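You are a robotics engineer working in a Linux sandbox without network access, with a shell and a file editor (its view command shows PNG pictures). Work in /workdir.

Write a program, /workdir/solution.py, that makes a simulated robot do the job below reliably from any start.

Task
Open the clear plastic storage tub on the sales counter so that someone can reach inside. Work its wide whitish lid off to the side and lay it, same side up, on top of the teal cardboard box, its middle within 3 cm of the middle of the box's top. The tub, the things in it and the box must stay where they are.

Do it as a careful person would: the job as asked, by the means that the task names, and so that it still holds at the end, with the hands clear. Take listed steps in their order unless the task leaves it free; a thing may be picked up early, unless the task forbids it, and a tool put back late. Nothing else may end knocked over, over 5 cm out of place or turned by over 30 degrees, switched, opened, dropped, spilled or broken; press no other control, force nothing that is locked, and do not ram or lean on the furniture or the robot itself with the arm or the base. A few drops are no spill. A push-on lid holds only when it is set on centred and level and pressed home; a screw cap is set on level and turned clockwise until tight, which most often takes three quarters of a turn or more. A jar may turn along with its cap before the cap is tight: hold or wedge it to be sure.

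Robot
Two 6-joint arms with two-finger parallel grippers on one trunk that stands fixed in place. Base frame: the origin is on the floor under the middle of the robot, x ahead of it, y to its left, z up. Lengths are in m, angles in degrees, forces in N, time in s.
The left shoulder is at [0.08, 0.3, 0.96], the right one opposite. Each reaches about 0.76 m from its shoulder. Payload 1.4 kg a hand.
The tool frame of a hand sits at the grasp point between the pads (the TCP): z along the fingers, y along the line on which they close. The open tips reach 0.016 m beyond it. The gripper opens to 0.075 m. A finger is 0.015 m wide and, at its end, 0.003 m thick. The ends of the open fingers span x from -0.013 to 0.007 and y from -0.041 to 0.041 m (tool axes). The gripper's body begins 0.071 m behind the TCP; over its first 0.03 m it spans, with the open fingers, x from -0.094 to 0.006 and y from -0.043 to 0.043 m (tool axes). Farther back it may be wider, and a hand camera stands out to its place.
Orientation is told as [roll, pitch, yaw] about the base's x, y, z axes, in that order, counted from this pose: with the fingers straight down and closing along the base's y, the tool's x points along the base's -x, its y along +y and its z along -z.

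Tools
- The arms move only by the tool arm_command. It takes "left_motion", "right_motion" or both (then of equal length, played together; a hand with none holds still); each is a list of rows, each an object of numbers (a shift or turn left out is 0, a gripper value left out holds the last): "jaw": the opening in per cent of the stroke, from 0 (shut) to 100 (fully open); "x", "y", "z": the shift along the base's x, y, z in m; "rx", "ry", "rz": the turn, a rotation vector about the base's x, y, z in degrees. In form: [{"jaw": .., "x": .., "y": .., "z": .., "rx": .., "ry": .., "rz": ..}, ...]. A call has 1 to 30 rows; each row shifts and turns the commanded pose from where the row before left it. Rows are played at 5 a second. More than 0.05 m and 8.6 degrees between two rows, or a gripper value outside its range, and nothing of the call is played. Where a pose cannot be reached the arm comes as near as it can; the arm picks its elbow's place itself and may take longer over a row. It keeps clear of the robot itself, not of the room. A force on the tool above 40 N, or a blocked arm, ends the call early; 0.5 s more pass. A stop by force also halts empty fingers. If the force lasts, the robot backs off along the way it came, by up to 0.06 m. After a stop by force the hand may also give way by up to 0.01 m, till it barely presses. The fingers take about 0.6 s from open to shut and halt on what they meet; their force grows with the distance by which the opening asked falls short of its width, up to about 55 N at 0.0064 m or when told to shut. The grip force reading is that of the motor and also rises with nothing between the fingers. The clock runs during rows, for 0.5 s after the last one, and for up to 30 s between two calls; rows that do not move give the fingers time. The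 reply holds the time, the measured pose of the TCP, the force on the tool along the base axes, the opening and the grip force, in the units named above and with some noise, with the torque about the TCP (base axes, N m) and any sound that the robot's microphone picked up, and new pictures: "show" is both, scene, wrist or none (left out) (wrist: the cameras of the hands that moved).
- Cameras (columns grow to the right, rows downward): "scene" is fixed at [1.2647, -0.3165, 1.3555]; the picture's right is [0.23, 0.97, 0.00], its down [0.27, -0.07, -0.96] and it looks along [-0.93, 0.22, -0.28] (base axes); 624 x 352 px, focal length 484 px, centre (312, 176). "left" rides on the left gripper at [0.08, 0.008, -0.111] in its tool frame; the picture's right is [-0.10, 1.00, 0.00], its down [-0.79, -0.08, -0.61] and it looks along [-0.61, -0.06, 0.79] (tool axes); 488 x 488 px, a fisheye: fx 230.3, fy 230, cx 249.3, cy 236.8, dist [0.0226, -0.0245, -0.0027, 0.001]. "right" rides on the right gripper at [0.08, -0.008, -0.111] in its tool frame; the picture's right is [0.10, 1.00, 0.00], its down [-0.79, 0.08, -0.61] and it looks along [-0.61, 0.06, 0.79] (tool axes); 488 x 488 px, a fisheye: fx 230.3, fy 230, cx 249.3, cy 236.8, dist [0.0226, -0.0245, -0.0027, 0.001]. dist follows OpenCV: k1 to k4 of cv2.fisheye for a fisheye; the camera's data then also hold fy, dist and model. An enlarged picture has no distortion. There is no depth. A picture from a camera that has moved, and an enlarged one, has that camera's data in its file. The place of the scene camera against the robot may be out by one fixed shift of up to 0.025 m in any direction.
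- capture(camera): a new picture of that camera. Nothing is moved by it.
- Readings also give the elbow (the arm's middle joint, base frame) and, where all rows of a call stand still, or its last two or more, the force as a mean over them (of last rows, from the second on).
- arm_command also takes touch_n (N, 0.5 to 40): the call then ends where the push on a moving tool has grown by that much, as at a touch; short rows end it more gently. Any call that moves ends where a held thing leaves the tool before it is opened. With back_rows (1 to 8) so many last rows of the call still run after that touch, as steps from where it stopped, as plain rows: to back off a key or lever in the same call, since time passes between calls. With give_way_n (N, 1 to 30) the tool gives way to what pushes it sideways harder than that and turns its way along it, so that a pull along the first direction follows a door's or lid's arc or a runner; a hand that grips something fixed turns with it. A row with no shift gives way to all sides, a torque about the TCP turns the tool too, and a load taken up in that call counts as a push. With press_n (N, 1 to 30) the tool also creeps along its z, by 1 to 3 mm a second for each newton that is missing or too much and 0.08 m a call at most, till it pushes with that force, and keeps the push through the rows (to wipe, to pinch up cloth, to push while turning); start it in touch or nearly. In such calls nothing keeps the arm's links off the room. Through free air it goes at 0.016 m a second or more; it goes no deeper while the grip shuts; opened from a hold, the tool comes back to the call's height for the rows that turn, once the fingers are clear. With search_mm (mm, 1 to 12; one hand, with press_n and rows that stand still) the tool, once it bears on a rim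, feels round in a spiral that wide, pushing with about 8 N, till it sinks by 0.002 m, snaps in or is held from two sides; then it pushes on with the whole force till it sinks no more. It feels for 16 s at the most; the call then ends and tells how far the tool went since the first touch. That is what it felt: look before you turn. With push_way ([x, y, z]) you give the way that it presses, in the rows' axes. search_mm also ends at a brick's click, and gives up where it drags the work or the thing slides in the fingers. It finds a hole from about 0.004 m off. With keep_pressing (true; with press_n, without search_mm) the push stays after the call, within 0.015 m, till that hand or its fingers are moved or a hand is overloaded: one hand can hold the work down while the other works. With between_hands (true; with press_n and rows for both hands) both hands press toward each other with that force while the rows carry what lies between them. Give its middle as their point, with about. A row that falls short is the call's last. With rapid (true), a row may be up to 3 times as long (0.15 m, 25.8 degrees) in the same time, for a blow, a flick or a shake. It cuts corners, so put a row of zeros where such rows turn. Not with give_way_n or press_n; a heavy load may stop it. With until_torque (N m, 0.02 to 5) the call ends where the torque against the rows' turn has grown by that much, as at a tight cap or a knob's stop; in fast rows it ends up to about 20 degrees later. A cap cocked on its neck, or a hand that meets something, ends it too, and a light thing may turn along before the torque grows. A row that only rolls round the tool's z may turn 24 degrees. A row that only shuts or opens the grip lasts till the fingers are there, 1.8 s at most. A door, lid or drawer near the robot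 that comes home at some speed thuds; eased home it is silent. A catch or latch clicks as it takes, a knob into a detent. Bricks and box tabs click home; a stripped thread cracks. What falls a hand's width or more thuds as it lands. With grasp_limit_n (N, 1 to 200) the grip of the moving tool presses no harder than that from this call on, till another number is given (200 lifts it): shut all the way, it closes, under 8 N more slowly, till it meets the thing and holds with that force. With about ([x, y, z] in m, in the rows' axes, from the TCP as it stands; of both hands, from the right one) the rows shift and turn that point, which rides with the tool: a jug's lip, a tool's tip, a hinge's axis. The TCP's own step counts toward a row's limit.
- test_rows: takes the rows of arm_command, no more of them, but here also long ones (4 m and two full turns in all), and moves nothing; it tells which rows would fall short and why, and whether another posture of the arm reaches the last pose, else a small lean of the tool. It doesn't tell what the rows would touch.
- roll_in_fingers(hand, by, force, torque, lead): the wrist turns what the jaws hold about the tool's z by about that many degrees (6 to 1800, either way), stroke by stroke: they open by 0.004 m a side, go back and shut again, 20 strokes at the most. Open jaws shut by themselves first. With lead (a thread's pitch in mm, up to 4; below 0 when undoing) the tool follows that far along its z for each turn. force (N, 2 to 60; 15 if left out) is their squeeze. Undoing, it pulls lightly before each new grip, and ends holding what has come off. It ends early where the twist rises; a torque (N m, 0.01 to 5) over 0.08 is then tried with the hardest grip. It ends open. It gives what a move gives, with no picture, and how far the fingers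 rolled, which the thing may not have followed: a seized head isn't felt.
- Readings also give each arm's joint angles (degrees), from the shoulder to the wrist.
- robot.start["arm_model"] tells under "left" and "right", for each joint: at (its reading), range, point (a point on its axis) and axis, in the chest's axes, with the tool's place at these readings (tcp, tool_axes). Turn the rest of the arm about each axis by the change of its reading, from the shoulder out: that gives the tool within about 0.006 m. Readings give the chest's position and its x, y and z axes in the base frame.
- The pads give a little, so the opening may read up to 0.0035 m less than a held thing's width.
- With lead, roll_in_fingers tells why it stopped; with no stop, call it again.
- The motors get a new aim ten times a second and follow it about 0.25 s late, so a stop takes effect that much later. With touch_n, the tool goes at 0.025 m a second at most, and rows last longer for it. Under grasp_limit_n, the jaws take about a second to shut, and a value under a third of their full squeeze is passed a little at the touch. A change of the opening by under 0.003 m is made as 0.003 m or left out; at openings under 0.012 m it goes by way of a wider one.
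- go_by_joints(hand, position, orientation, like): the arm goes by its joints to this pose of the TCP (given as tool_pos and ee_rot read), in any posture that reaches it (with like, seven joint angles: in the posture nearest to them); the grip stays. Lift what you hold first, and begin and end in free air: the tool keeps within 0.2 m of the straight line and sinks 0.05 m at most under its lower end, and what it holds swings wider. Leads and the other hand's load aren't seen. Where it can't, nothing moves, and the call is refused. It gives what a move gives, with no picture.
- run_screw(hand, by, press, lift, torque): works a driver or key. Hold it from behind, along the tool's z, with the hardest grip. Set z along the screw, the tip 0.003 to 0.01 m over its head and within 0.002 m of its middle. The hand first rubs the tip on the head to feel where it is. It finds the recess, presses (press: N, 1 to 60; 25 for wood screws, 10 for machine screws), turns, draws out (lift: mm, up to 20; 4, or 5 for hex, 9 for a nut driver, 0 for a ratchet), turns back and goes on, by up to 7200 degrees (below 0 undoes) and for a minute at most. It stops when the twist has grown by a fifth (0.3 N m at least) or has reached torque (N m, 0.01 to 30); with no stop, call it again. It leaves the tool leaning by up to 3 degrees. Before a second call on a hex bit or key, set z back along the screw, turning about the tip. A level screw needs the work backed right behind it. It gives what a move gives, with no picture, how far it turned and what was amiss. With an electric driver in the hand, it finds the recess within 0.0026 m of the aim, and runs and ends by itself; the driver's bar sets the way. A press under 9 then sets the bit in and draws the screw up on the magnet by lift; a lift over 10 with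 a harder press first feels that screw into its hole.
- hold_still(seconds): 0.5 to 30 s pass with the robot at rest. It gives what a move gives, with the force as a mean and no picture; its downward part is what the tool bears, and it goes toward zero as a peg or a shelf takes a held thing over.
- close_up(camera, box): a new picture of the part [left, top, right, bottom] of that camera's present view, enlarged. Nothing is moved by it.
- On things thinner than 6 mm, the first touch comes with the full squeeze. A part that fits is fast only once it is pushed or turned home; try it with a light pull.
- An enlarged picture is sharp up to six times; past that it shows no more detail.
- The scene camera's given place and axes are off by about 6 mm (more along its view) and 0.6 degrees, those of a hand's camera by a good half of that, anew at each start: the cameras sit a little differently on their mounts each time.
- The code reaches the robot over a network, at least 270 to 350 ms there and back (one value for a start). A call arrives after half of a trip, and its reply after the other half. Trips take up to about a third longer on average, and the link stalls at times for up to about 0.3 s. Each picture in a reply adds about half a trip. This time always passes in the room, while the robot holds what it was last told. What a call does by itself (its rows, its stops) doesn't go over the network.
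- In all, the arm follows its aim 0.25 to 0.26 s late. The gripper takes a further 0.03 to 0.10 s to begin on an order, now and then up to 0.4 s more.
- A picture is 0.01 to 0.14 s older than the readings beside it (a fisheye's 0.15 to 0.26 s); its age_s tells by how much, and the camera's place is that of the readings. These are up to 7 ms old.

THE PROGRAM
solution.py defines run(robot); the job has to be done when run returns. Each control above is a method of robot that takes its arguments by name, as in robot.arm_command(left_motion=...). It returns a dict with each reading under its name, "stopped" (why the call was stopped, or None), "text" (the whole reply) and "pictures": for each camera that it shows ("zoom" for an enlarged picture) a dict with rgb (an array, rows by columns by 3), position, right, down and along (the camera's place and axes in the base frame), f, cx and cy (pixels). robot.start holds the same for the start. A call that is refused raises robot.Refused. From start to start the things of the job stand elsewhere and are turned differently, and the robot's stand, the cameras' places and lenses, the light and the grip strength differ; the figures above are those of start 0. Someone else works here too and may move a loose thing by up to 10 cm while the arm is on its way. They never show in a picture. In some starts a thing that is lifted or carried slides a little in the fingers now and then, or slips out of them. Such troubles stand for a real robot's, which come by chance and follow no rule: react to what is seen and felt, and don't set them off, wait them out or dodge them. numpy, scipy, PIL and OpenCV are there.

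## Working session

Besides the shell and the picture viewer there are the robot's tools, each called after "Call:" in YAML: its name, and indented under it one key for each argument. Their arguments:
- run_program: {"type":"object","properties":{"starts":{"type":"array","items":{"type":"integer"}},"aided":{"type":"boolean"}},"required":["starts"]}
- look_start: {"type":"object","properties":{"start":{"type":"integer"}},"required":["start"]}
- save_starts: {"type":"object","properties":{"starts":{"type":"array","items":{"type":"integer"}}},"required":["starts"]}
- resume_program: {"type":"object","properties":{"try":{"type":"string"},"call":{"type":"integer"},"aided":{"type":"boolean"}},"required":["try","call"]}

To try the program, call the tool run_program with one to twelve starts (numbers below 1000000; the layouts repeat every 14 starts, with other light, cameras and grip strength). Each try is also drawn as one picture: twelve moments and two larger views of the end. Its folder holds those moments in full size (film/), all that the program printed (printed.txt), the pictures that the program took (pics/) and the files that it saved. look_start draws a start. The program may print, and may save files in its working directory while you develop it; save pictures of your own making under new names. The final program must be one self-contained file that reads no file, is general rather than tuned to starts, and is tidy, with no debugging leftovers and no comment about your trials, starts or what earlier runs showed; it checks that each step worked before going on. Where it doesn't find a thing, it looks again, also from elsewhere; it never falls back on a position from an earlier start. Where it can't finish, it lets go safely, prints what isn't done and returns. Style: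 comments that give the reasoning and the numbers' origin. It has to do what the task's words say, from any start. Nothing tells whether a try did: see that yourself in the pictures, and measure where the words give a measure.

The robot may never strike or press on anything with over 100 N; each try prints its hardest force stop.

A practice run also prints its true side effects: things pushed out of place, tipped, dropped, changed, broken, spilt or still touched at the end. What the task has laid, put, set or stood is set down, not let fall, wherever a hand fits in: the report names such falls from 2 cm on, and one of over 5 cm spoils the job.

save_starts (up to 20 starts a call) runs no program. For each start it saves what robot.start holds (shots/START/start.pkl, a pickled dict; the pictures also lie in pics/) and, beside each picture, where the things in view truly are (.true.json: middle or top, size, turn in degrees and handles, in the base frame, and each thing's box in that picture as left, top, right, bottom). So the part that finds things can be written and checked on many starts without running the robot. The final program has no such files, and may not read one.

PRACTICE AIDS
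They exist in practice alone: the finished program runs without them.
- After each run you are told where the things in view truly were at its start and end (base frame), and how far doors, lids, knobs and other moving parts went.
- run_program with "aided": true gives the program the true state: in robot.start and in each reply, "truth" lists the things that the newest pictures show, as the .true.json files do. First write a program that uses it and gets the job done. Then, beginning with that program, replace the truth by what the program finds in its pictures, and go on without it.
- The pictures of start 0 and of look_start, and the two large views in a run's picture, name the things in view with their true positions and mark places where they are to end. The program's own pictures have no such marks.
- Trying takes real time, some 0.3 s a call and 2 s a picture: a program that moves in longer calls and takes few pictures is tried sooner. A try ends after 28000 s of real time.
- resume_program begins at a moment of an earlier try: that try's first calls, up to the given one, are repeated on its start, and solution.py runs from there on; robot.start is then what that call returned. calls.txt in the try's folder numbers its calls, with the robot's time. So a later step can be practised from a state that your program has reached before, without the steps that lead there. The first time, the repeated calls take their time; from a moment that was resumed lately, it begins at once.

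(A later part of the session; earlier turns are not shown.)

```bash
cd /workdir; cat dev/part2.py | sed -n 508,700p; cat dev/wrap.py; cat dev/faults.py
```

```text
            # Under load the arm straightens and its tip would creep ahead; the slant undoes that.
            depth = min(0.012, press + arm.lag[2])
            arm.shift(-depth * (UP + 0.375 * ahead), pace=0.005)

    def draw_lid(self, goal, way):
        """The soft arm falls short of each pull, so look and pull again."""
        arm = self.left
        for _ in range(4):
            rest = flat(goal - self.lid.pos)
            if rest @ way < 0.005:
                return
            tip = arm.pose.carry(TIP * AXES[2])
            if self.tub.gap(tip + rest) > -0.018:  # pressing beyond the rim would tip the lid
                return
            arm.shift(rest, pace=0.006)
            drawn = flat(arm.pose.carry(TIP * AXES[2]) - tip)
            was = self.lid
            self.lid = self.look_closely(Thing(LID, was.moved(drawn / 2)), RESTING) or was
            if (drawn - (self.lid.pos - was.pos)) @ way > SHIFTED:
                self.skids += 1
                raise Trouble("the lid does not follow the fingertips")

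    # -- moving the lid

    def take_lid(self, hand):
        arm = self.right
        # 70 % are 52 mm, which leaves 2 cm of play over and under the lid.
        self.align_near(arm, hand.pos, heading(hand.rot[:, 2]), RIGHT_VIEWS, jaw=70)
        self.look_at_box()
        hand = choose_grasp(arm, self.lid, self.box, self.tub)
        if hand is None:
            raise Trouble("the right hand has no room to take the lid")

        before = backed_off(hand, self.lid)
        arm.line(before.moved(CARRY_HEIGHT * UP))
        self.confirm_box()
        arm.settle(before)
        self.confirm_lid()
        arm.settle(hand, pace=0.012)
        self.grip = self.lid.inverse() @ arm.pose
        arm.set_jaw(30)  # in two steps, so that the first finger to arrive does not flick the lid
        arm.set_jaw(0)
        self.check_hold()

    def check_hold(self):
        """The opening reads up to 3.5 mm under the lid's thickness, and near 0 without it."""
        if not 0.005 < self.right.opening < LID.size[2] + 0.006:
            raise Trouble("the lid is not between the fingers")

    def held_lid(self):
        return Thing(LID, self.right.pose @ self.grip.inverse())

    def look_at_held_lid(self):
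        """The lid droops in the fingers and may slide in them: see anew how it is held."""
        self.check_hold()
        expected = self.held_lid()
        seen = self.look_closely(expected, HELD) or self.look_closely(expected, SLID)
        self.lid = seen or expected
        self.grip = self.lid.inverse() @ self.right.pose

    def lift_lid(self, rest_height):
        arm = self.right
        rise = rest_height + CARRY_HEIGHT - self.held_lid().pos[2]
        arm.settle(arm.pose.moved(rise * UP), within=0.01, pace=0.01)
        self.look_at_held_lid()

    def lower_lid(self, place, depth):
        """Bring the lid down on a place, or up to depth lower, until something takes its weight."""
        arm = self.right
        arm.line((place @ self.grip).moved(0.012 * UP), pace=0.01)
        held_up = 0
        for _ in np.arange(0.012, -depth, -0.006):
            arm.lag[:] = 0
            arm.shift(-0.006 * UP, pace=0.003)
            held_up = max(0, held_up - arm.lag[2] - 0.001)  # 1 mm a step is only friction
            if held_up > 0.005:  # about 1 N, half of the lid's weight
                return
        raise Trouble("nothing takes the lid's weight")

    def set_lid_on_box(self):
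        """Come down in stages, each aimed anew from a look at lid and box."""
        arm = self.right
        for height in (CARRY_HEIGHT, 0.035):
            yaw = heading(arm.pose.rot[:, 2])
            choice = choose_set_down(arm, self.grip, self.box, self.tub, yaw)
            if choice is None:
                raise Trouble("the box is out of the right arm's reach")
            place = choice[1]
            arm.settle((place @ self.grip).moved(height * UP), within=0.005)
            self.look_at_held_lid()
            self.confirm_box()
        self.lower_lid(place, depth=0.04)
        self.look_at_held_lid()
        self.confirm_box()
        # Seen 18 mm too high, it rests on something else; errors of seeing are smaller than that.
        if self.off_middle() > GOOD_ENOUGH or self.lid.pos[2] > place.pos[2] + 0.018:
            raise Trouble("the lid has not come down on the box's middle")

    def put_lid_back(self, place):
        """If what it lay on has gone meanwhile, it is taken on down to the counter."""
        self.lift_lid(place.pos[2])
        self.right.settle((place @ self.grip).moved(CARRY_HEIGHT * UP), within=0.006)
        self.look_at_held_lid()
        self.lower_lid(place, depth=TUB.size[2])

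    def let_go(self):
        """Open the right hand, and take it back and up without touching the lid."""
        arm = self.right
        hand = arm.pose
        if self.grip:
            # Set down or lost, the lid is next looked for level, at the height of the tops.
            lid, self.grip = self.held_lid(), None
            resting = flat(lid.pos) + (self.box.pos[2] + LID_LIFT) * UP
            self.lid = Thing(LID, Pose(resting, about_up(lid.yaw)))
            arm.set_jaw(22)  # only 5 mm over the lid's thickness at first, so it settles softly
            hand = hand.moved(0.006 * UP)  # takes back the push with which it was set down
        if hand.pos[2] < self.lid.pos[2] + 0.05:  # any higher, the hand is clear already
            arm.set_jaw(95)
            arm.line(hand)
            if self.lid.gap(hand.carry(HAND)) < 0.02:
                arm.line(backed_off(hand, self.lid), pace=0.012)
            arm.shift((self.lid.pos[2] + 0.11 - arm.pose.pos[2]) * UP)

    def move_lid(self, hand):
        """Take the lid to the box; if it cannot be set down there, put it back."""
        origin = self.lid
        try:
            self.take_lid(hand)
            for _ in range(4):
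                try:
                    self.lift_lid(origin.pos[2])
                    self.look_at_box()
                    self.look_at_tub()
                    self.set_lid_on_box()
                    return
                except Trouble as trouble:
                    self.check_hold()
                    print(f"Trying again, as {trouble}.")
            self.put_lid_back(origin)
        finally:
            self.let_go()

    def advance(self):
        """Take the step that is due, and clear the scene for the next look."""
        slid_by = norm(flat(self.lid.pos - self.tub.pos))
        far_enough = not self.lid_on_tub() or slid_by > OVERHANG - 0.01
        hand = far_enough and choose_grasp(self.right, self.lid, self.box, self.tub)
        if not hand and not self.lid_on_tub():
            raise Trouble("the right hand cannot take the lid where it lies")
        try:
            if hand:
                self.move_lid(hand)
            else:
                self.slide_lid()
        finally:
            (self.right if hand else self.left).stand_by()


def run(robot):
    job = Job(robot)
    for rounds_left in reversed(range(ROUNDS)):
        try:
            job.look_around()
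            off_middle = job.off_middle()
            if off_middle < (GOOD_ENOUGH if rounds_left else ALLOWED):
                print(f"Done: the lid lies on the box, {off_middle * 1000:.0f} mm from its middle.")
                return
            if rounds_left:
                job.advance()
        except Trouble as trouble:
            print(f"Looking again, as {trouble}.")
    print("Not done: the lid does not lie on the middle of the box. The hands hold nothing.")


# ======================= development wrapper =======================
import builtins, pickle, time, traceback, sys
np.set_printoptions(precision=4, suppress=True, linewidth=220)
LOG = []
TRUTH = {}
CLOCK = [0.0]
NAMES = {'lid': ('storage tub lid', 90), 'box': ('quiz game box', 0), 'tub': ('clear storage tub', 90)}
def log(*a): LOG.append(f"[{CLOCK[0]:6.1f}] " + ' '.join(map(str, a)))
def print(*a):
    log('PRINT', *a); builtins.print(f"[{CLOCK[0]:.0f}]", *a)
def tr_text():
    return ' | '.join(f"{k} {TRUTH[n]['centre']} {TRUTH[n]['yaw']} {TRUTH[n].get('tilt')}" for k, (n, _) in NAMES.items() if n in TRUTH)
def caller():
    f = sys._getframe(2); names = []
    while f and len(names) < 9:
        n = f.f_code.co_name
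        if n not in ('<lambda>', 'wrapped', 'call', '<genexpr>', '<listcomp>'): names.append(n)
        if n in ('run',): break
        f = f.f_back
    return '<'.join(n for n in names if n not in ('play', 'run', 'advance', 'ask'))
class Spy:
    def __init__(s, robot):
        s._r = robot; s.start = robot.start; s.Refused = robot.Refused
        for t in robot.start.get('truth', []): TRUTH[t['name']] = t
        s.pics = []
    def __getattr__(s, name):
        def call(**k):
            who = caller()
            r = getattr(s._r, name)(**k)
            for t in r.get('truth', []): TRUTH[t['name']] = t
            CLOCK[0] = r.get('time_s', CLOCK[0])
            if name == 'arm_command':
                h = 'left' if 'left_motion' in k else 'right'; rows = k[h + '_motion']
                d = np.sum([[q.get(a, 0) for a in ('x', 'y', 'z')] for q in rows], 0)
                extra = [x for x in r['text'].split('\n') if not x.startswith(('left_', 'right_', 'chest', 'time_s')) and 'allow a turn' not in x]
                log(f"{h[0]} {who} n{len(rows)} d{np.round(d*1000)} jaw {rows[-1].get('jaw')} ->", r[h + '_tool_pos'], r[h + '_ee_rot'], 'F', r[h + '_contact_force'], 'gap', r[h + '_finger_gap'], ('!! ' + str(extra)) if extra else '')
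            else:
                log(name, k, who, tr_text())
                s.pics.append((len(LOG), who, r['pictures'], dict(TRUTH)))
            return r
        return call
_locate = locate
def locate(view, expected, spread, others=()):
    t0 = time.process_time()
    out = _locate(view, expected, spread, others)
    b = out[0]; n, dy = NAMES[b.kind.name]
    err = ''
    if n in TRUTH: err = f"err {np.round((b.pos-TRUTH[n]['centre'])*1000,1)} {(b.yaw-TRUTH[n]['yaw']-dy+90)%180-90:.1f}"
    log(f"   locate {b.kind.name} {'fish' if view.fisheye is not None else view.size} score {b.score:.2f} pos {b.pos} yaw {b.yaw:.1f} tilt {b.tilt:.1f} from-exp {np.round((b.pos-expected.pos)*1000,1)} {err} ({time.process_time()-t0:.1f}s)")
    return out
_correct = Arm.correct
def correct(s, e):
    _correct(s, e); log('   correct', s.hand, np.round(s.offset * 1000, 1), np.round(turn_of(s.twist), 1))
Arm.correct = correct
_tub = Job.look_at_tub
def look_at_tub(s):
    was = s.tub; _tub(s)
    log('   tub', s.tub.pos, round(s.tub.yaw, 1), 'CHANGED' if norm(was.pos - s.tub.pos) > 1e-4 else '')
Job.look_at_tub = look_at_tub
_run = run
def run(robot):
    spy = Spy(robot)
    try:
        _run(spy)
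    except Exception:
        print('CRASH', traceback.format_exc()[-900:])
    finally:
        open('log.txt', 'w').write('\n'.join(LOG) + '\n')
        pickle.dump(spy.pics, open('data.pkl', 'wb'))


# ======================= fault injection (development only, needs aided) =======================
BOXES = [(0.584,-0.079),(0.571,-0.126),(0.626,-0.285),(0.556,-0.137),(0.597,-0.272),(0.603,-0.039),(0.609,-0.239),(0.517,-0.097),(0.567,-0.215),(0.537,-0.113),(0.569,-0.18),(0.445,-0.103),(0.587,-0.07),(0.608,-0.109)]
FAKE = {}   # kind name -> dict(shift, yaw, until=(method name, count), real)
EVENTS = {}  # (method, count) -> function(job)
COUNT = {}
BLIND = set()
_cands = Job.candidates
def candidates(s, view, expected, spread):
    k = expected.kind.name
    if k in BLIND and view.fisheye is None:
        return [Thing(expected.kind, expected, 0.1, view.eye)]
    f = FAKE.get(k)
    if not f: return _cands(s, view, expected, spread)
    if 'real' not in f:
        out = _cands(s, view, expected, spread)
        if spread.y >= ANYWHERE.y: return out
        f['real'] = out[0]
        f['fake'] = Thing(expected.kind, Pose(out[0].pos + (*f['shift'], 0), about_up(f['yaw']) @ out[0].rot), 0.95, view.eye)
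        log('   FAKE', k, f['fake'].pos)
    if view.fisheye is not None:
        seen = _cands(s, view, f['real'], spread)[0]
        return [Thing(expected.kind, seen @ f['real'].inverse() @ f['fake'], seen.score, view.eye)]
    return [f['fake']]
Job.candidates = candidates
def hook(name):
    orig = getattr(Job, name)
    def wrapped(s, *a, **k):
        COUNT[name] = COUNT.get(name, 0) + 1
        ev = EVENTS.get((name, COUNT[name])) or EVENTS.get((name, '*'))
        if ev:
            print('FAULT at', name, COUNT[name]); ev(s)
        return orig(s, *a, **k)
    setattr(Job, name, wrapped)
for n in ('confirm_box', 'confirm_lid', 'look_around', 'look_at_held_lid', 'lower_lid', 'set_lid_on_box', 'lift_lid', 'let_go', 'look_at_box', 'check_hold', 'press_down'): hook(n)
_lt = Job.look_at_tub
def look_at_tub2(s):
    if 'lid' not in FAKE: _lt(s)
Job.look_at_tub = look_at_tub2
def fake(kind, shift, yaw, until):
    FAKE[kind] = dict(shift=shift, yaw=yaw); EVENTS[until] = lambda s: FAKE.pop(kind, None)
def loosen(per_cent, rows=1):
    def ev(s):
        z = dict(x=0, y=0, z=0)
        r = s.robot.arm_command(right_motion=[dict(z, jaw=per_cent)] * rows + [dict(z, jaw=0)] * 4); s.right.take_in(r)
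    return ev
def drop(s):
    s.right.set_jaw(90); s.right.shift(-0.06 * unit(flat(s.right.pose.rot[:, 2])), pace=0.04); s.right.set_jaw(0)
def fail(s): raise Trouble('injected')
_run2 = _run
def _run(robot):
    c = TRUTH['quiz game box']['centre']
    layout = int(np.argmin([np.hypot(c[0] - x, c[1] - y) for x, y in BOXES]))
    scenario(layout)
    _run2(robot)
```

```bash
cd /workdir; ls runs | tail -40; ls runs/026_start4204 runs/026_start4204/pics; cat runs/026_start4204/log.txt | head -150; cat dev/sc1.py dev/sc2.py dev/sc3.py
```

```text
022_start2004
022_start2005
022_start2006
022_start2007
022_start2008
022_start2009
022_start2010
022_start2011
022_start2012
022_start2013
023_start123456
023_start2014
023_start2015
023_start250001
023_start31415
023_start333331
023_start48271
023_start500009
023_start654321
023_start77777
023_start808080
023_start999983
024_start170
024_start174
024_start177
024_start178
024_start181
025_start4200
025_start4201
025_start4202
025_start4203
025_start4204
025_start4205
025_start4206
025_start4207
025_start4208
025_start4209
025_start4210
025_start4211
026_start4204
runs/026_start4204:
calls.txt
data.pkl
film
film.png
log.txt
pics
printed.txt
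solution.py

runs/026_start4204/pics:
000_left.json
000_left.png
000_right.json
000_right.png
000_scene.json
000_scene.png
001_scene.json
001_scene.png
002_zoom.json
002_zoom.png
003_scene.json
003_scene.png
004_zoom.json
004_zoom.png
008_left.json
008_left.png
009_zoom.json
009_zoom.png
012_zoom.json
012_zoom.png
019_zoom.json
019_zoom.png
022_zoom.json
022_zoom.png
027_zoom.json
027_zoom.png
028_zoom.json
028_zoom.png
029_scene.json
029_scene.png
031_left.json
031_left.png
032_zoom.json
032_zoom.png
035_zoom.json
035_zoom.png
044_zoom.json
044_zoom.png
049_zoom.json
049_zoom.png
050_scene.json
050_scene.png
051_zoom.json
051_zoom.png
052_left.json
052_left.png
053_left.json
053_left.png
054_zoom.json
054_zoom.png
056_scene.json
056_scene.png
058_left.json
058_left.png
059_zoom.json
059_zoom.png
062_zoom.json
062_zoom.png
063_scene.json
063_scene.png
064_zoom.json
064_zoom.png
065_zoom.json
065_zoom.png
066_scene.json
066_scene.png
068_left.json
068_left.png
069_zoom.json
069_zoom.png
073_zoom.json
073_zoom.png
083_zoom.json
083_zoom.png
085_zoom.json
085_zoom.png
090_zoom.json
090_zoom.png
091_zoom.json
091_zoom.png
092_scene.json
092_scene.png
094_left.json
094_left.png
095_zoom.json
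095_zoom.png
098_left.json
098_left.png
099_zoom.json
099_zoom.png
101_left.json
101_left.png
102_zoom.json
102_zoom.png
106_zoom.json
106_zoom.png
114_zoom.json
114_zoom.png
116_zoom.json
116_zoom.png
121_zoom.json
121_zoom.png
122_zoom.json
122_zoom.png
123_scene.json
123_scene.png
125_left.json
125_left.png
126_zoom.json
126_zoom.png
129_zoom.json
129_zoom.png
138_zoom.json
138_zoom.png
143_zoom.json
143_zoom.png
144_scene.json
144_scene.png
145_zoom.json
145_zoom.png
146_left.json
146_left.png
147_left.json
147_left.png
148_zoom.json
148_zoom.png
149_scene.json
149_scene.png
150_zoom.json
150_zoom.png
151_left.json
151_left.png
152_left.json
152_left.png
153_zoom.json
153_zoom.png
154_scene.json
154_scene.png
155_zoom.json
155_zoom.png
156_left.json
156_left.png
157_left.json
157_left.png
158_zoom.json
158_zoom.png
159_scene.json
159_scene.png
160_zoom.json
160_zoom.png
161_left.json
161_left.png
162_left.json
162_left.png
[   0.0] capture {'camera': 'scene'} new_scene<look_widely<search<look_around lid [0.6, 0.15, 1.035] -90.0 0 | box [0.597, -0.272, 0.975] -139.0 0 | tub [0.6, 0.15, 0.975] -90.0 0
[   0.0]    locate box [624 352] score 0.87 pos [ 0.6144 -0.2769  0.9928] yaw 41.2 tilt 0.5 from-exp [  64.4 -276.9   17.8] err [17.4 -4.9 17.8] 0.2 (2.1s)
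[   0.0] close_up {'camera': 'scene', 'box': [112, 144, 276, 283]} look_closely<look_widely<search<look_around lid [0.6, 0.15, 1.035] -90.0 0 | box [0.597, -0.272, 0.975] -139.0 0 | tub [0.6, 0.15, 0.975] -90.0 0
[   0.0]    locate box [624 352] score 0.93 pos [ 0.6154 -0.275   0.9941] yaw 41.2 tilt 0.7 from-exp [1.  1.9 1.3] err [18.4 -3.  19.1] 0.2 (1.3s)
[   0.0] capture {'camera': 'scene'} new_scene<look_widely<search<look_around lid [0.6, 0.15, 1.035] -90.0 0 | box [0.597, -0.272, 0.975] -139.0 0 | tub [0.6, 0.15, 0.975] -90.0 0
[   0.0]    locate lid [624 352] score 0.97 pos [0.6175 0.1502 1.0501] yaw 0.1 tilt 1.0 from-exp [ 67.5 150.2  14.6] err [17.5  0.2 15.1] 0.1 (2.2s)
[   0.0] close_up {'camera': 'scene', 'box': [208, 195, 489, 352]} look_closely<look_widely<search<look_around lid [0.6, 0.15, 1.035] -90.0 0 | box [0.597, -0.272, 0.975] -139.0 0 | tub [0.6, 0.15, 0.975] -90.0 0
[   0.0]    locate lid [624 352] score 0.98 pos [0.6187 0.1505 1.0505] yaw 0.1 tilt 1.0 from-exp [1.2 0.3 0.4] err [18.7  0.5 15.5] 0.1 (1.5s)
[  11.7] l swing<stand_by<hover<align_near<slide_lid n10 d[ 72.  70. 247.] jaw None -> [0.3799, 0.3697, 1.2766] [-2.0, -64.2, -18.2] F [2.6, 2.9, 4.8] gap 0.0751 
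[  15.2] l swing<hover<align_near<slide_lid n13 d[  84. -178.  -66.] jaw 0 -> [0.4631, 0.1921, 1.2151] [40.6, -0.5, -106.0] F [2.4, -0.8, 1.3] gap 0.0 
[  15.2] capture {'camera': 'left'} view<align_near<slide_lid lid [0.6, 0.15, 1.035] -90.0 0 | box [0.597, -0.272, 0.975] -139.0 0 | tub [0.6, 0.15, 0.975] -90.0 0
[  15.2] close_up {'camera': 'scene', 'box': [207, 195, 489, 352]} look_closely<still_there<confirm_lid<align_near<slide_lid lid [0.6, 0.15, 1.035] -90.0 0 | box [0.597, -0.272, 0.975] -139.0 0 | tub [0.6, 0.15, 0.975] -90.0 0
[  15.2]    locate lid [624 352] score 0.98 pos [0.6188 0.1506 1.0507] yaw 0.1 tilt 1.0 from-exp [0.1 0.1 0.2] err [18.8  0.6 15.7] 0.1 (0.6s)
[  15.2]    locate lid fish score 0.87 pos [0.6033 0.1296 1.0468] yaw 1.2 tilt 6.0 from-exp [-15.4 -20.9  -3.7] err [  3.3 -20.4  11.8] 1.2 (1.2s)
[  15.2]    correct left [19.8  8.5 11.3] [ 4.9  1.2 -0.9]
[  20.5] l shift<line<settle<slide_lid n9 d[ 119.  -48. -112.] jaw None -> [0.5806, 0.1436, 1.1047] [38.6, -3.6, -104.2] F [1.3, -0.8, 1.6] gap 0.0 
[  20.5] close_up {'camera': 'scene', 'box': [207, 195, 489, 352]} look_closely<still_there<confirm_lid<slide_lid lid [0.6, 0.15, 1.035] -90.0 0 | box [0.597, -0.272, 0.975] -139.0 0 | tub [0.6, 0.15, 0.975] -90.0 0
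[  20.5]    locate lid [624 352] score 0.97 pos [0.6188 0.1506 1.0507] yaw 0.1 tilt 1.0 from-exp [0.1 0.1 0.2] err [18.8  0.6 15.7] 0.1 (0.7s)
[  23.2] l shift<line<slide_lid n4 d[  2.   1. -31.] jaw None -> [0.5836, 0.144, 1.0776] [35.2, -4.7, -103.8] F [1.6, -0.4, 3.2] gap 0.0 
[  24.3] l shift<line<slide_lid n2 d[ -1.   0. -11.] jaw None -> [0.5846, 0.1445, 1.0619] [34.0, -4.3, -103.7] F [8.6, -2.2, 6.1] gap 0.0 
[  25.7] l shift<press_down<slide_lid n3 d[ -4.   1. -12.] jaw None -> [0.5835, 0.1442, 1.0606] [35.8, -4.6, -103.9] F [6.2, -2.9, 6.9] gap 0.0 
[  27.1] l shift<press_down<slide_lid n3 d[ -4.   1. -11.] jaw None -> [0.5827, 0.1447, 1.0603] [37.8, -4.7, -104.0] F [7.6, -3.5, 9.5] gap 0.0 
[  29.9] l shift<draw_lid<slide_lid n10 d[-58.  -0.   0.] jaw None -> [0.5352, 0.1458, 1.0599] [39.5, -4.1, -104.0] F [6.1, -2.0, 5.1] gap 0.0 
[  29.9] close_up {'camera': 'scene', 'box': [222, 191, 499, 352]} look_closely<draw_lid<slide_lid lid [0.557, 0.155, 1.035] -90.0 0 | box [0.597, -0.272, 0.975] -139.0 0 | tub [0.6, 0.15, 0.975] -90.0 0
[  29.9]    locate lid [624 352] score 0.91 pos [0.5753 0.1556 1.0504] yaw -0.2 tilt 0.9 from-exp [-19.9   4.6  -0.1] err [18.3  0.6 15.4] -0.2 (0.8s)
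[  32.5] l shift<draw_lid<slide_lid n3 d[-15.  -5.   0.] jaw None -> [0.5205, 0.142, 1.0597] [39.5, -3.9, -103.6] F [8.1, -1.2, 7.6] gap 0.0 
[  32.5] close_up {'camera': 'scene', 'box': [239, 187, 512, 352]} look_closely<draw_lid<slide_lid lid [0.543, 0.152, 1.035] -90.0 0 | box [0.597, -0.272, 0.975] -139.0 0 | tub [0.6, 0.15, 0.975] -90.0 0
[  32.5]    locate lid [624 352] score 0.93 pos [0.5615 0.1527 1.0504] yaw -0.4 tilt 0.9 from-exp [-6.4 -1.   0. ] err [18.5  0.7 15.4] -0.4 (0.6s)
[  35.1] l shift<slide_lid n4 d[17.  1. 31.] jaw None -> [0.5188, 0.1428, 1.0681] [33.8, -4.1, -103.9] F [-4.7, 1.0, -4.0] gap 0.0 
[  36.5] l shift<slide_lid n3 d[ 0.  0. 50.] jaw None -> [0.5179, 0.1438, 1.1186] [33.8, -4.1, -103.9] F [-6.7, 2.7, -6.0] gap 0.0 
[  39.9] l swing<stand_by n13 d[-138.  227.  162.] jaw None -> [0.3814, 0.3708, 1.2759] [-0.9, -64.7, -19.7] F [-1.2, -1.2, -4.9] gap 0.0 
[  39.9] close_up {'camera': 'scene', 'box': [242, 186, 513, 352]} look_closely<still_there<look_around lid [0.537, 0.153, 1.035] -90.0 0 | box [0.597, -0.272, 0.975] -139.0 0 | tub [0.6, 0.15, 0.975] -90.0 0
[  39.9]    locate lid [624 352] score 0.98 pos [0.5551 0.1527 1.0497] yaw 0.0 tilt 1.1 from-exp [-6.4 -0.1 -0.7] err [18.1 -0.3 14.7] 0.0 (0.6s)
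[  39.9] close_up {'camera': 'scene', 'box': [112, 144, 276, 283]} look_closely<still_there<look_at_box<look_around lid [0.537, 0.153, 1.035] -90.0 0 | box [0.597, -0.272, 0.975] -139.0 0 | tub [0.6, 0.15, 0.975] -90.0 0
[  39.9]    locate box [624 352] score 0.94 pos [ 0.6154 -0.275   0.9942] yaw 41.3 tilt 0.7 from-exp [-0.  0.  0.] err [18.4 -3.  19.2] 0.3 (0.7s)
[  39.9] capture {'camera': 'scene'} new_scene<look_at_tub<look_at_tub<look_around lid [0.537, 0.153, 1.035] -90.0 0 | box [0.597, -0.272, 0.975] -139.0 0 | tub [0.6, 0.15, 0.975] -90.0 0
[  39.9]    tub [0.5147 0.1425 0.99  ] 0.1 CHANGED
[  45.9] l swing<hover<align_near<slide_lid n12 d[  96. -210. -117.] jaw 0 -> [0.4737, 0.1612, 1.1649] [43.1, -5.1, -105.8] F [-4.6, 2.3, -3.8] gap 0.0 
[  45.9] capture {'camera': 'left'} view<align_near<slide_lid lid [0.537, 0.153, 1.035] -90.0 0 | box [0.597, -0.272, 0.975] -139.0 0 | tub [0.6, 0.15, 0.975] -90.0 0
[  45.9] close_up {'camera': 'scene', 'box': [245, 184, 516, 352]} look_closely<still_there<confirm_lid<align_near<slide_lid lid [0.537, 0.153, 1.035] -90.0 0 | box [0.597, -0.272, 0.975] -139.0 0 | tub [0.6, 0.15, 0.975] -90.0 0
[  45.9]    locate lid [624 352] score 0.93 pos [0.5556 0.1528 1.0501] yaw -0.2 tilt 1.0 from-exp [0.5 0.2 0.3] err [18.6 -0.2 15.1] -0.2 (0.6s)
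[  45.9]    locate lid fish score 0.96 pos [0.5571 0.1516 1.0494] yaw -0.2 tilt 1.1 from-exp [ 2.  -1.1 -0.3] err [20.1 -1.4 14.4] -0.2 (1.1s)
[  45.9]    correct left [15.3  9.1 10.4] [ 5.   0.  -0.7]
[  50.2] l shift<line<settle<slide_lid n5 d[ 50. -16. -61.] jaw None -> [0.5255, 0.1429, 1.1011] [33.7, -4.1, -105.1] F [-5.4, 1.3, -4.5] gap 0.0 
[  50.2] close_up {'camera': 'scene', 'box': [245, 184, 516, 352]} look_closely<still_there<confirm_lid<slide_lid lid [0.537, 0.153, 1.035] -90.0 0 | box [0.597, -0.272, 0.975] -139.0 0 | tub [0.6, 0.15, 0.975] -90.0 0
[  50.2]    locate lid [624 352] score 0.96 pos [0.5559 0.1533 1.0501] yaw 0.1 tilt 1.1 from-exp [0.8 0.6 0.4] err [18.9  0.3 15.1] 0.1 (0.6s)
[  52.6] l shift<line<slide_lid n3 d[ -2.   2. -28.] jaw None -> [0.5256, 0.1449, 1.0669] [31.7, -4.6, -105.8] F [5.7, -3.0, 4.0] gap 0.0 
[  53.6] l shift<line<slide_lid n1 d[-2.  0. -0.] jaw None -> [0.5241, 0.1455, 1.066] [33.4, -5.1, -106.2] F [2.4, -1.6, 0.1] gap 0.0 
[  55.0] l shift<press_down<slide_lid n3 d[ -4.   1. -12.] jaw None -> [0.5218, 0.1456, 1.0614] [34.7, -5.3, -106.4] F [4.8, -2.6, 4.9] gap 0.0 
[  56.4] l shift<press_down<slide_lid n3 d[ -4.   1. -12.] jaw None -> [0.5212, 0.1454, 1.0609] [36.9, -5.5, -106.6] F [3.3, -1.6, 4.8] gap 0.0 
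[  57.4] l shift<press_down<slide_lid n1 d[-1.  0. -3.] jaw None -> [0.5211, 0.1459, 1.0607] [37.6, -5.6, -106.7] F [4.9, -2.0, 7.0] gap 0.0 
[  61.5] l shift<draw_lid<slide_lid n17 d[-98. -10.   0.] jaw None -> [0.4186, 0.1368, 1.0436] [34.3, -5.3, -106.6] F [4.5, -2.6, 2.8] gap 0.0 !! ['heard: thud, thud']
[  61.5] close_up {'camera': 'scene', 'box': [271, 175, 532, 349]} look_closely<draw_lid<slide_lid lid [0.189, 0.165, 0.082] -89.0 148 | box [0.597, -0.272, 0.975] -139.0 0 | tub [0.6, 0.15, 0.975] -90.0 0
[  61.5]    locate lid [624 352] score 0.33 pos [0.5244 0.1538 1.0433] yaw 0.5 tilt 0.9 from-exp [20.9  5.5 -6.4] err [335.4 -11.2 961.3] -0.5 (0.4s)
[  63.5] l shift<slide_lid n2 d[ 3. -1. 15.] jaw None -> [0.4175, 0.1376, 1.058] [34.4, -5.3, -106.6] F [-3.0, 1.7, -3.0] gap 0.0 
[  64.9] l shift<slide_lid n3 d[ 0.  0. 50.] jaw None -> [0.4168, 0.1383, 1.1094] [34.4, -5.4, -106.6] F [-3.1, 2.6, -5.2] gap 0.0 
[  68.3] l swing<stand_by n13 d[-37. 232. 171.] jaw None -> [0.3837, 0.3717, 1.2761] [0.6, -64.0, -20.7] F [-1.4, -2.1, -6.9] gap 0.0 
[  68.3] PRINT Looking again, as the lid does not follow the fingertips.
[  68.3] close_up {'camera': 'scene', 'box': [245, 184, 516, 352]} look_closely<still_there<look_around lid [0.19, 0.166, 0.081] -88.0 149 | box [0.597, -0.272, 0.975] -139.0 0 | tub [0.6, 0.15, 0.975] -90.0 0
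[  68.3]    locate lid [624 352] score 0.53 pos [0.5688 0.158  1.047 ] yaw 0.3 tilt 1.3 from-exp [13.7  5.3 -2.7] err [378.8  -8.  966. ] -1.7 (0.4s)
[  68.3] capture {'camera': 'scene'} new_scene<look_widely<search<look_around lid [0.19, 0.166, 0.081] -88.0 149 | box [0.597, -0.272, 0.975] -139.0 0 | tub [0.6, 0.15, 0.975] -90.0 0
[  68.3]    locate lid [624 352] score 0.50 pos [0.5447 0.1586 1.0466] yaw -1.8 tilt 0.6 from-exp [-10.4   5.9  -3.2] err [354.7  -7.4 965.6] -3.8 (1.2s)
[  68.3] close_up {'camera': 'scene', 'box': [254, 186, 524, 352]} look_closely<look_widely<search<look_around lid [0.19, 0.166, 0.081] -88.0 149 | box [0.597, -0.272, 0.975] -139.0 0 | tub [0.6, 0.15, 0.975] -90.0 0
[  68.3]    locate lid [624 352] score 0.46 pos [0.567  0.1572 1.0464] yaw -0.1 tilt 1.1 from-exp [22.3 -1.4 -0.2] err [377.   -8.8 965.4] -2.1 (0.4s)
[  68.3] capture {'camera': 'left'} view<look_from_above<search<look_around lid [0.19, 0.166, 0.081] -88.0 149 | box [0.597, -0.272, 0.975] -139.0 0 | tub [0.6, 0.15, 0.975] -90.0 0
[  68.3]    locate box fish score 0.89 pos [ 0.6258 -0.272   0.9736] yaw 39.5 tilt 3.4 from-exp [ 10.4   3.  -20.5] err [28.8 -0.  -1.4] -1.5 (1.7s)
[  68.3]    correct left [-5.3 15.3  2.9] [1.9 2.  1. ]
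[  68.3] capture {'camera': 'left'} view<look_from_above<search<look_around lid [0.19, 0.166, 0.081] -88.0 149 | box [0.597, -0.272, 0.975] -139.0 0 | tub [0.6, 0.15, 0.975] -90.0 0
[  68.3]    locate lid fish score 0.68 pos [0.6032 0.1642 1.0467] yaw 0.6 tilt 1.1 from-exp [48.1 11.5 -3.1] err [413.2  -1.8 965.7] -1.4 (1.6s)
[  68.3] close_up {'camera': 'scene', 'box': [112, 144, 276, 283]} look_closely<still_there<look_at_box<look_around lid [0.19, 0.166, 0.081] -88.0 149 | box [0.597, -0.272, 0.975] -139.0 0 | tub [0.6, 0.15, 0.975] -90.0 0
[  68.3]    locate box [624 352] score 0.93 pos [ 0.6153 -0.2752  0.994 ] yaw 41.3 tilt 0.8 from-exp [-0.1 -0.2 -0.2] err [18.3 -3.2 19. ] 0.3 (1.2s)
[  68.3] capture {'camera': 'scene'} new_scene<look_at_tub<look_at_tub<look_around lid [0.19, 0.166, 0.081] -88.0 149 | box [0.597, -0.272, 0.975] -139.0 0 | tub [0.6, 0.15, 0.975] -90.0 0
[  68.3]    tub [0.5147 0.1425 0.99  ] 0.1 
[  81.3] l swing<hover<align_near<slide_lid n12 d[ 166. -208. -113.] jaw 0 -> [0.5449, 0.1617, 1.1689] [42.5, -2.5, -105.0] F [1.8, -0.1, 0.0] gap 0.0 
[  81.3] capture {'camera': 'left'} view<align_near<slide_lid lid [0.19, 0.166, 0.081] -88.0 149 | box [0.597, -0.272, 0.975] -139.0 0 | tub [0.6, 0.15, 0.975] -90.0 0
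[  81.3] close_up {'camera': 'scene', 'box': [222, 198, 504, 352]} look_closely<still_there<confirm_lid<align_near<slide_lid lid [0.19, 0.166, 0.081] -88.0 149 | box [0.597, -0.272, 0.975] -139.0 0 | tub [0.6, 0.15, 0.975] -90.0 0
[  81.3]    locate lid [624 352] score 0.84 pos [0.615  0.1469 1.0359] yaw 0.1 tilt 1.0 from-exp [ 11.8 -17.3 -10.8] err [425.  -19.1 954.9] -1.9 (0.9s)
[  86.2] l swing<stand_by n12 d[-165.  209.  111.] jaw None -> [0.3841, 0.3703, 1.2754] [0.9, -64.2, -21.0] F [1.4, 0.7, 5.5] gap 0.0 
[  86.2] PRINT Looking again, as the lid is no longer where it was.
[  86.2] close_up {'camera': 'scene', 'box': [222, 198, 504, 352]} look_closely<still_there<look_around lid [0.19, 0.166, 0.081] -88.0 149 | box [0.597, -0.272, 0.975] -139.0 0 | tub [0.6, 0.15, 0.975] -90.0 0
[  86.2]    locate lid [624 352] score 0.86 pos [0.6159 0.1477 1.0366] yaw 0.1 tilt 0.9 from-exp [ 12.8 -16.6 -10.1] err [425.9 -18.3 955.6] -1.9 (0.8s)
[  86.2] capture {'camera': 'scene'} new_scene<look_widely<search<look_around lid [0.19, 0.166, 0.081] -88.0 149 | box [0.597, -0.272, 0.975] -139.0 0 | tub [0.6, 0.15, 0.975] -90.0 0
[  86.2]    locate lid [624 352] score 0.85 pos [0.6201 0.1519 1.0419] yaw -0.1 tilt 1.0 from-exp [ 17.  -12.3  -4.7] err [430.1 -14.1 960.9] -2.1 (1.2s)
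[  86.2] close_up {'camera': 'scene', 'box': [208, 201, 488, 352]} look_closely<look_widely<search<look_around lid [0.19, 0.166, 0.081] -88.0 149 | box [0.597, -0.272, 0.975] -139.0 0 | tub [0.6, 0.15, 0.975] -90.0 0
[  86.2]    locate lid [624 352] score 0.90 pos [0.6138 0.1455 1.0348] yaw 0.1 tilt 0.9 from-exp [-6.3 -6.4 -7.2] err [423.8 -20.5 953.8] -1.9 (1.1s)
[  86.2] close_up {'camera': 'scene', 'box': [112, 144, 276, 283]} look_closely<still_there<look_at_box<look_around lid [0.19, 0.166, 0.081] -88.0 149 | box [0.597, -0.272, 0.975] -139.0 0 | tub [0.6, 0.15, 0.975] -90.0 0
[  86.2]    locate box [624 352] score 0.93 pos [ 0.6153 -0.2752  0.994 ] yaw 41.3 tilt 0.8 from-exp [-0.  0.  0.] err [18.3 -3.2 19. ] 0.3 (1.3s)
[  86.2] capture {'camera': 'scene'} new_scene<look_at_tub<look_at_tub<look_around lid [0.19, 0.166, 0.081] -88.0 149 | box [0.597, -0.272, 0.975] -139.0 0 | tub [0.6, 0.15, 0.975] -90.0 0
[  86.2]    tub [0.5147 0.1425 0.99  ] 0.1 
[  96.3] l swing<hover<align_near<slide_lid n13 d[ 177. -224. -124.] jaw 0 -> [0.5582, 0.1463, 1.1557] [42.7, -1.8, -106.8] F [4.7, -2.0, 4.7] gap 0.0 
[  96.3] capture {'camera': 'left'} view<align_near<slide_lid lid [0.19, 0.166, 0.081] -88.0 149 | box [0.597, -0.272, 0.975] -139.0 0 | tub [0.6, 0.15, 0.975] -90.0 0
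[  96.3] close_up {'camera': 'scene', 'box': [209, 201, 486, 352]} look_closely<still_there<confirm_lid<align_near<slide_lid lid [0.19, 0.166, 0.081] -88.0 149 | box [0.597, -0.272, 0.975] -139.0 0 | tub [0.6, 0.15, 0.975] -90.0 0
[  96.3]    locate lid [624 352] score 0.92 pos [0.6118 0.1436 1.033 ] yaw 0.1 tilt 0.9 from-exp [-2.1 -1.9 -1.7] err [421.8 -22.4 952. ] -1.9 (0.6s)
[  96.3]    locate lid fish score 0.92 pos [0.5974 0.1502 1.0264] yaw 2.0 tilt 4.1 from-exp [-16.4   4.8  -8.4] err [407.4 -15.8 945.4] -0.0 (1.3s)
[  96.3]    correct left [ 8.3  4.3 10.7] [ 5.3  0.6 -0.8]
[ 100.6] l shift<line<settle<slide_lid n4 d[ 27.  -2. -72.] jaw None -> [0.5868, 0.1425, 1.0741] [55.7, -4.2, -106.3] F [2.8, -1.6, -0.5] gap 0.0 
[ 101.6] l shift<line<settle<slide_lid n1 d[-2.  2. 10.] jaw None -> [0.5849, 0.1445, 1.0854] [57.1, -5.1, -105.2] F [1.7, -1.0, -2.1] gap 0.0 
[ 101.6] close_up {'camera': 'scene', 'box': [209, 201, 486, 352]} look_closely<still_there<confirm_lid<slide_lid lid [0.19, 0.166, 0.081] -88.0 149 | box [0.597, -0.272, 0.975] -139.0 0 | tub [0.6, 0.15, 0.975] -90.0 0
[ 101.6]    locate lid [624 352] score 0.93 pos [0.6104 0.1426 1.0321] yaw 0.1 tilt 1.0 from-exp [-3.4 -2.9 -2.7] err [420.4 -23.4 951.1] -1.9 (1.0s)
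[ 104.6] l shift<line<slide_lid n4 d[ -0.   0. -32.] jaw None -> [0.5854, 0.1458, 1.0594] [57.9, -4.9, -104.6] F [2.8, -0.9, 2.0] gap 0.0 
[ 105.8] l shift<line<slide_lid n2 d[ -1.  -1. -13.] jaw None -> [0.5836, 0.1454, 1.0508] [57.6, -5.1, -104.6] F [-3.8, 2.3, -0.2] gap 0.0 
[ 107.2] l shift<press_down<slide_lid n3 d[ -4.   1. -12.] jaw None -> [0.58, 0.147, 1.0352] [56.8, -5.0, -104.5] F [2.0, 0.0, 1.5] gap 0.0 
[ 108.6] l shift<press_down<slide_lid n3 d[ -4.   1. -12.] jaw None -> [0.5798, 0.1468, 1.0338] [58.7, -5.2, -104.6] F [4.5, -2.5, 4.3] gap 0.0 
[ 110.0] l shift<press_down<slide_lid n3 d[ -4.   1. -12.] jaw None -> [0.5802, 0.1466, 1.0365] [61.5, -5.5, -104.8] F [3.5, -0.2, 4.2] gap 0.0 
[ 110.9] l shift<press_down<slide_lid n1 d[-2.  0. -4.] jaw None -> [0.5805, 0.1464, 1.0371] [62.4, -5.6, -104.8] F [5.6, -1.1, 4.5] gap 0.0 
[ 117.1] l shift<draw_lid<slide_lid n27 d[-157.   -3.    0.] jaw None -> [0.4278, 0.1425, 1.0394] [63.9, -6.9, -104.3] F [5.7, -1.6, 4.2] gap 0.0 
[ 117.1] close_up {'camera': 'scene', 'box': [251, 187, 515, 352]} look_closely<draw_lid<slide_lid lid [0.19, 0.166, 0.081] -88.0 149 | box [0.597, -0.272, 0.975] -139.0 0 | tub [0.453, 0.136, 0.975] -98.0 0
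[ 117.1]    locate lid [624 352] score 0.78 pos [0.4666 0.1321 1.0352] yaw -7.8 tilt 0.9 from-exp [-70.9 -11.4   0.4] err [276.6 -33.9 954.2] -9.8 (0.7s)
[ 119.6] l shift<draw_lid<slide_lid n3 d[-10.  10.   0.] jaw None -> [0.4155, 0.1495, 1.0403] [63.8, -7.0, -105.0] F [2.0, -2.6, 5.7] gap 0.0 
[ 119.6] close_up {'camera': 'scene', 'box': [288, 174, 540, 338]} look_closely<draw_lid<slide_lid lid [0.19, 0.166, 0.081] -88.0 149 | box [0.597, -0.272, 0.975] -139.0 0 | tub [0.443, 0.136, 0.975] -100.0 0
[ 119.6]    locate lid [624 352] score 0.89 pos [0.4545 0.131  1.0335] yaw -10.2 tilt 1.0 from-exp [-6.  -4.5 -1.7] err [264.5 -35.  952.5] -12.2 (1.1s)
[ 122.9] l shift<slide_lid n5 d[13. -7. 40.] jaw None -> [0.4153, 0.1509, 1.0469] [57.5, -4.8, -104.5] F [-2.2, 2.5, -2.8] gap 0.0 
[ 124.3] l shift<slide_lid n3 d[ 0.  0. 50.] jaw None -> [0.4165, 0.1496, 1.0936] [56.9, -4.6, -104.5] F [1.9, 0.5, -2.2] gap 0.0 
[ 127.3] l swing<stand_by n11 d[-37. 221. 186.] jaw None -> [0.3799, 0.3713, 1.2829] [0.8, -65.4, -20.1] F [-1.1, -2.2, -3.5] gap 0.0 
[ 127.3] close_up {'camera': 'scene', 'box': [290, 173, 539, 335]} look_closely<still_there<look_around lid [0.19, 0.166, 0.08] -88.0 149 | box [0.597, -0.272, 0.975] -139.0 0 | tub [0.443, 0.136, 0.975] -100.0 0
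[ 127.3]    locate lid [624 352] score 0.87 pos [0.4527 0.13   1.0324] yaw -10.2 tilt 1.0 from-exp [-1.7 -1.  -1. ] err [262.7 -36.  952.4] -12.2 (0.7s)
[ 127.3] close_up {'camera': 'scene', 'box': [112, 144, 276, 283]} look_closely<still_there<look_at_box<look_around lid [0.19, 0.166, 0.08] -88.0 149 | box [0.597, -0.272, 0.975] -139.0 0 | tub [0.443, 0.136, 0.975] -100.0 0
[ 127.3]    locate box [624 352] score 0.93 pos [ 0.6154 -0.2751  0.9941] yaw 41.2 tilt 0.7 from-exp [0.1 0.1 0.1] err [18.4 -3.1 19.1] 0.2 (1.3s)
[ 127.3] capture {'camera': 'scene'} new_scene<look_at_tub<look_at_tub<look_around lid [0.19, 0.166, 0.08] -88.0 149 | box [0.597, -0.272, 0.975] -139.0 0 | tub [0.443, 0.136, 0.975] -100.0 0
[ 127.3]    tub [0.4667 0.1425 0.99  ] -9.9 CHANGED
[ 134.4] l swing<hover<align_near<slide_lid n13 d[   9. -221. -141.] jaw 0 -> [0.3893, 0.1487, 1.141] [41.7, -5.1, -111.8] F [0.8, -0.8, 0.7] gap 0.0 
[ 134.4] capture {'camera': 'left'} view<align_near<slide_lid lid [0.19, 0.167, 0.08] -88.0 149 | box [0.597, -0.272, 0.975] -139.0 0 | tub [0.443, 0.136, 0.975] -100.0 0
[ 134.4] close_up {'camera': 'scene', 'box': [290, 173, 539, 335]} look_closely<still_there<confirm_lid<align_near<slide_lid lid [0.19, 0.167, 0.08] -88.0 149 | box [0.597, -0.272, 0.975] -139.0 0 | tub [0.443, 0.136, 0.975] -100.0 0
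[ 134.4]    locate lid [624 352] score 0.90 pos [0.451  0.1285 1.0313] yaw -10.2 tilt 0.9 from-exp [-1.8 -1.5 -1.1] err [261.  -38.5 951.3] -12.2 (0.9s)
[ 134.4]    locate lid fish score 0.80 pos [0.4507 0.1269 1.0356] yaw -10.2 tilt 1.0 from-exp [-2.  -3.1  3.2] err [260.7 -40.1 955.6] -12.2 (1.7s)
[ 134.4]    correct left [7.9 7.5 6.3] [ 5.2 -0.6 -0.8]
[ 139.1] l swing<hover<align_near<slide_lid n2 d[-37.  13.  25.] jaw 0 -> [0.3545, 0.1616, 1.164] [41.9, -4.8, -112.9] F [-0.2, 1.0, -2.6] gap 0.0 
[ 139.1] capture {'camera': 'left'} view<align_near<slide_lid lid [0.19, 0.167, 0.08] -88.0 149 | box [0.597, -0.272, 0.975] -139.0 0 | tub [0.443, 0.136, 0.975] -100.0 0
[ 139.1] close_up {'camera': 'scene', 'box': [290, 173, 539, 335]} look_closely<still_there<confirm_lid<align_near<slide_lid lid [0.19, 0.167, 0.08] -88.0 149 | box [0.597, -0.272, 0.975] -139.0 0 | tub [0.443, 0.136, 0.975] -100.0 0
[ 139.1]    locate lid [624 352] score 0.88 pos [0.4516 0.1291 1.0318] yaw -10.2 tilt 1.0 from-exp [-1.1 -0.9 -0.7] err [261.6 -37.9 951.8] -12.2 (0.8s)
[ 139.1]    locate lid fish score 0.83 pos [0.4527 0.1291 1.033 ] yaw -10.4 tilt 1.0 from-exp [ 0.  -0.9  0.5] err [262.7 -37.9 953. ] -12.4 (1.1s)
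[ 139.1]    correct left [7.4 7.8 5.6] [ 5.3 -0.7 -0.6]
[ 142.9] l swing<hover<align_near<slide_lid n2 d[-56.  25.  23.] jaw 0 -> [0.2976, 0.1847, 1.1882] [41.7, -4.9, -113.1] F [-0.9, 2.2, -5.5] gap 0.0 
[ 142.9] capture {'camera': 'left'} view<align_near<slide_lid lid [0.19, 0.167, 0.08] -88.0 149 | box [0.597, -0.272, 0.975] -139.0 0 | tub [0.443, 0.136, 0.975] -100.0 0
[ 142.9] close_up {'camera': 'scene', 'box': [290, 173, 539, 335]} look_closely<still_there<confirm_lid<align_near<slide_lid lid [0.19, 0.167, 0.08] -88.0 149 | box [0.597, -0.272, 0.975] -139.0 0 | tub [0.443, 0.136, 0.975] -100.0 0
[ 142.9]    locate lid [624 352] score 0.90 pos [0.4512 0.1286 1.0314] yaw -10.3 tilt 0.9 from-exp [-1.5 -1.4 -1. ] err [261.2 -38.4 951.4] -12.3 (0.8s)
[ 142.9]    locate lid fish score 0.87 pos [0.4518 0.1284 1.031 ] yaw -10.1 tilt 1.1 from-exp [-1.  -1.6 -1.4] err [261.8 -38.6 951. ] -12.1 (1.7s)
[ 142.9]    correct left [8.2 8.9 7. ] [ 5.6 -0.8 -0.6]
[ 148.8] l shift<line<settle<slide_lid n9 d[ 128.  -55. -103.] jaw None -> [0.4224, 0.1316, 1.0911] [56.7, -5.9, -114.1] F [-0.2, -1.1, 3.8] gap 0.0 
[ 149.8] l shift<line<settle<slide_lid n1 d[ 3. -2. -6.] jaw None -> [0.4269, 0.1314, 1.085] [56.7, -5.2, -113.0] F [0.0, 0.7, 2.0] gap 0.0 
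[ 149.8] close_up {'camera': 'scene', 'box': [290, 173, 539, 335]} look_closely<still_there<confirm_lid<slide_lid lid [0.19, 0.167, 0.08] -88.0 149 | box [0.597, -0.272, 0.975] -139.0 0 | tub [0.443, 0.136, 0.975] -100.0 0
[ 149.8]    locate lid [624 352] score 0.87 pos [0.4523 0.1296 1.0322] yaw -10.2 tilt 1.0 from-exp [-0.4 -0.5 -0.2] err [262.3 -37.4 952.2] -12.2 (1.0s)
[ 152.6] l shift<line<slide_lid n3 d[ -1.  -1. -30.] jaw None -> [0.4254, 0.1295, 1.056] [56.4, -5.6, -112.8] F [2.0, 1.0, 2.7] gap 0.0 
[ 153.6] l shift<line<slide_lid n1 d[ 0.  1. -8.] jaw None -> [0.4246, 0.1296, 1.0468] [56.6, -5.4, -112.9] F [0.4, 0.0, 2.2] gap 0.0 
[ 154.9] l shift<press_down<slide_lid n3 d[ -4.   2. -12.] jaw None -> [0.4213, 0.1313, 1.0318] [56.3, -5.3, -112.9] F [1.7, -0.8, 1.4] gap 0.0 
[ 156.3] l shift<press_down<slide_lid n3 d[ -4.   2. -12.] jaw None -> [0.4229, 0.13, 1.0317] [58.6, -5.6, -113.0] F [2.5, -1.4, 4.2] gap 0.0 
[ 157.7] l shift<press_down<slide_lid n3 d[ -4.   2. -12.] jaw None -> [0.4241, 0.1299, 1.0346] [61.7, -6.1, -113.1] F [3.8, -1.1, 6.4] gap 0.0 
[ 160.3] l shift<draw_lid<slide_lid n9 d[-43.  22.   0.] jaw None -> [0.3815, 0.1487, 1.0355] [62.3, -6.0, -113.9] F [5.2, -3.8, 5.2] gap 0.0 
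[ 160.3] close_up {'camera': 'scene', 'box': [303, 172, 552, 331]} look_closely<draw_lid<slide_lid lid [0.19, 0.167, 0.08] -88.0 149 | box [0.597, -0.272, 0.975] -139.0 0 | tub [0.403, 0.14, 0.976] -110.0 1
[ 160.3]    locate lid [624 352] score 0.86 pos [0.4104 0.1339 1.0326] yaw -19.5 tilt 1.6 from-exp [-21.   -5.4   0.2] err [220.4 -33.1 952.6] -21.5 (0.9s)
def scenario(n):
    if n == 0: print('A box moved while carrying'); fake('box', (-0.03, -0.09), 20, ('confirm_box', 2))
    if n == 1: print('B box moved while lowering'); fake('box', (0.0, -0.06), -15, ('confirm_box', 4))
    if n == 2: print('C box 3.5 cm off after release'); fake('box', (-0.035, 0.01), 0, ('look_around', 3))
    if n == 3: print('D tub moved on the way'); fake('lid', (0.04, 0.09), 15, ('confirm_lid', 1))
    if n == 4: print('E tub moved just before the touch'); fake('lid', (-0.07, 0.04), -10, ('confirm_lid', 2))
    if n == 5: print('F lid slides in the fingers'); EVENTS['set_lid_on_box', 1] = loosen(19, 3)
    if n == 6: print('I box hidden from the scene camera'); BLIND.add('box')
    if n == 7: print('J give up once'); EVENTS.update({('set_lid_on_box', k): fail for k in (1, 2, 3, 4)})
def drop_between(s):
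    s.right.shift(flat(s.box.pos - s.lid.pos) * 0.55); drop(s)
def scenario(n):
    if n == 0: print('G dropped on the tub'); EVENTS['look_at_held_lid', 1] = drop
    if n == 1: print('H dropped over the box'); EVENTS['look_at_held_lid', 2] = drop
    if n == 2: print('K dropped on the way'); EVENTS['set_lid_on_box', 1] = drop_between
    if n == 3: print('H2 dropped low over the box'); EVENTS['lower_lid', 1] = drop
    if n == 4: print('F2 slides a lot'); EVENTS['set_lid_on_box', 1] = loosen(30, 4)
    if n == 5: print('I box hidden from the scene camera'); BLIND.add('box')
    if n == 6: print('I box hidden from the scene camera'); BLIND.add('box')
    if n == 7: print('L lid hidden from the scene camera at first'); BLIND.add('lid'); EVENTS['confirm_lid', 1] = lambda s: BLIND.clear()
BIAS = [0.0]
_fit = fit
def fit(view, guess, expected, spread, others):
    if expected.kind is not BOX or view.fisheye is not None or not BIAS[0]: return _fit(view, guess, expected, spread, others)
    off = unit(guess.pos + 0.055 * UP - view.eye) * BIAS[0]
    t = _fit(view, guess, Thing(BOX, expected.moved(-off)), spread, others)
    return Thing(BOX, t.moved(off), t.score, t.eye)
def scenario(n):
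    if n == 13: print('M box seen 3 cm too far'); BIAS[0] = 0.03
    if n == 9: print('M box seen 3 cm too near'); BIAS[0] = -0.03
    if n == 6: print('I box hidden from the scene camera'); BLIND.add('box')
    if n == 2: print('K dropped on the way'); EVENTS['set_lid_on_box', 1] = lambda s: (s.right.shift(flat(s.box.pos - s.lid.pos) * 0.55), drop(s))
    if n == 10: print('C box 3.5 cm off after release'); fake('box', (0.0, -0.035), 0, ('look_around', 3))
```

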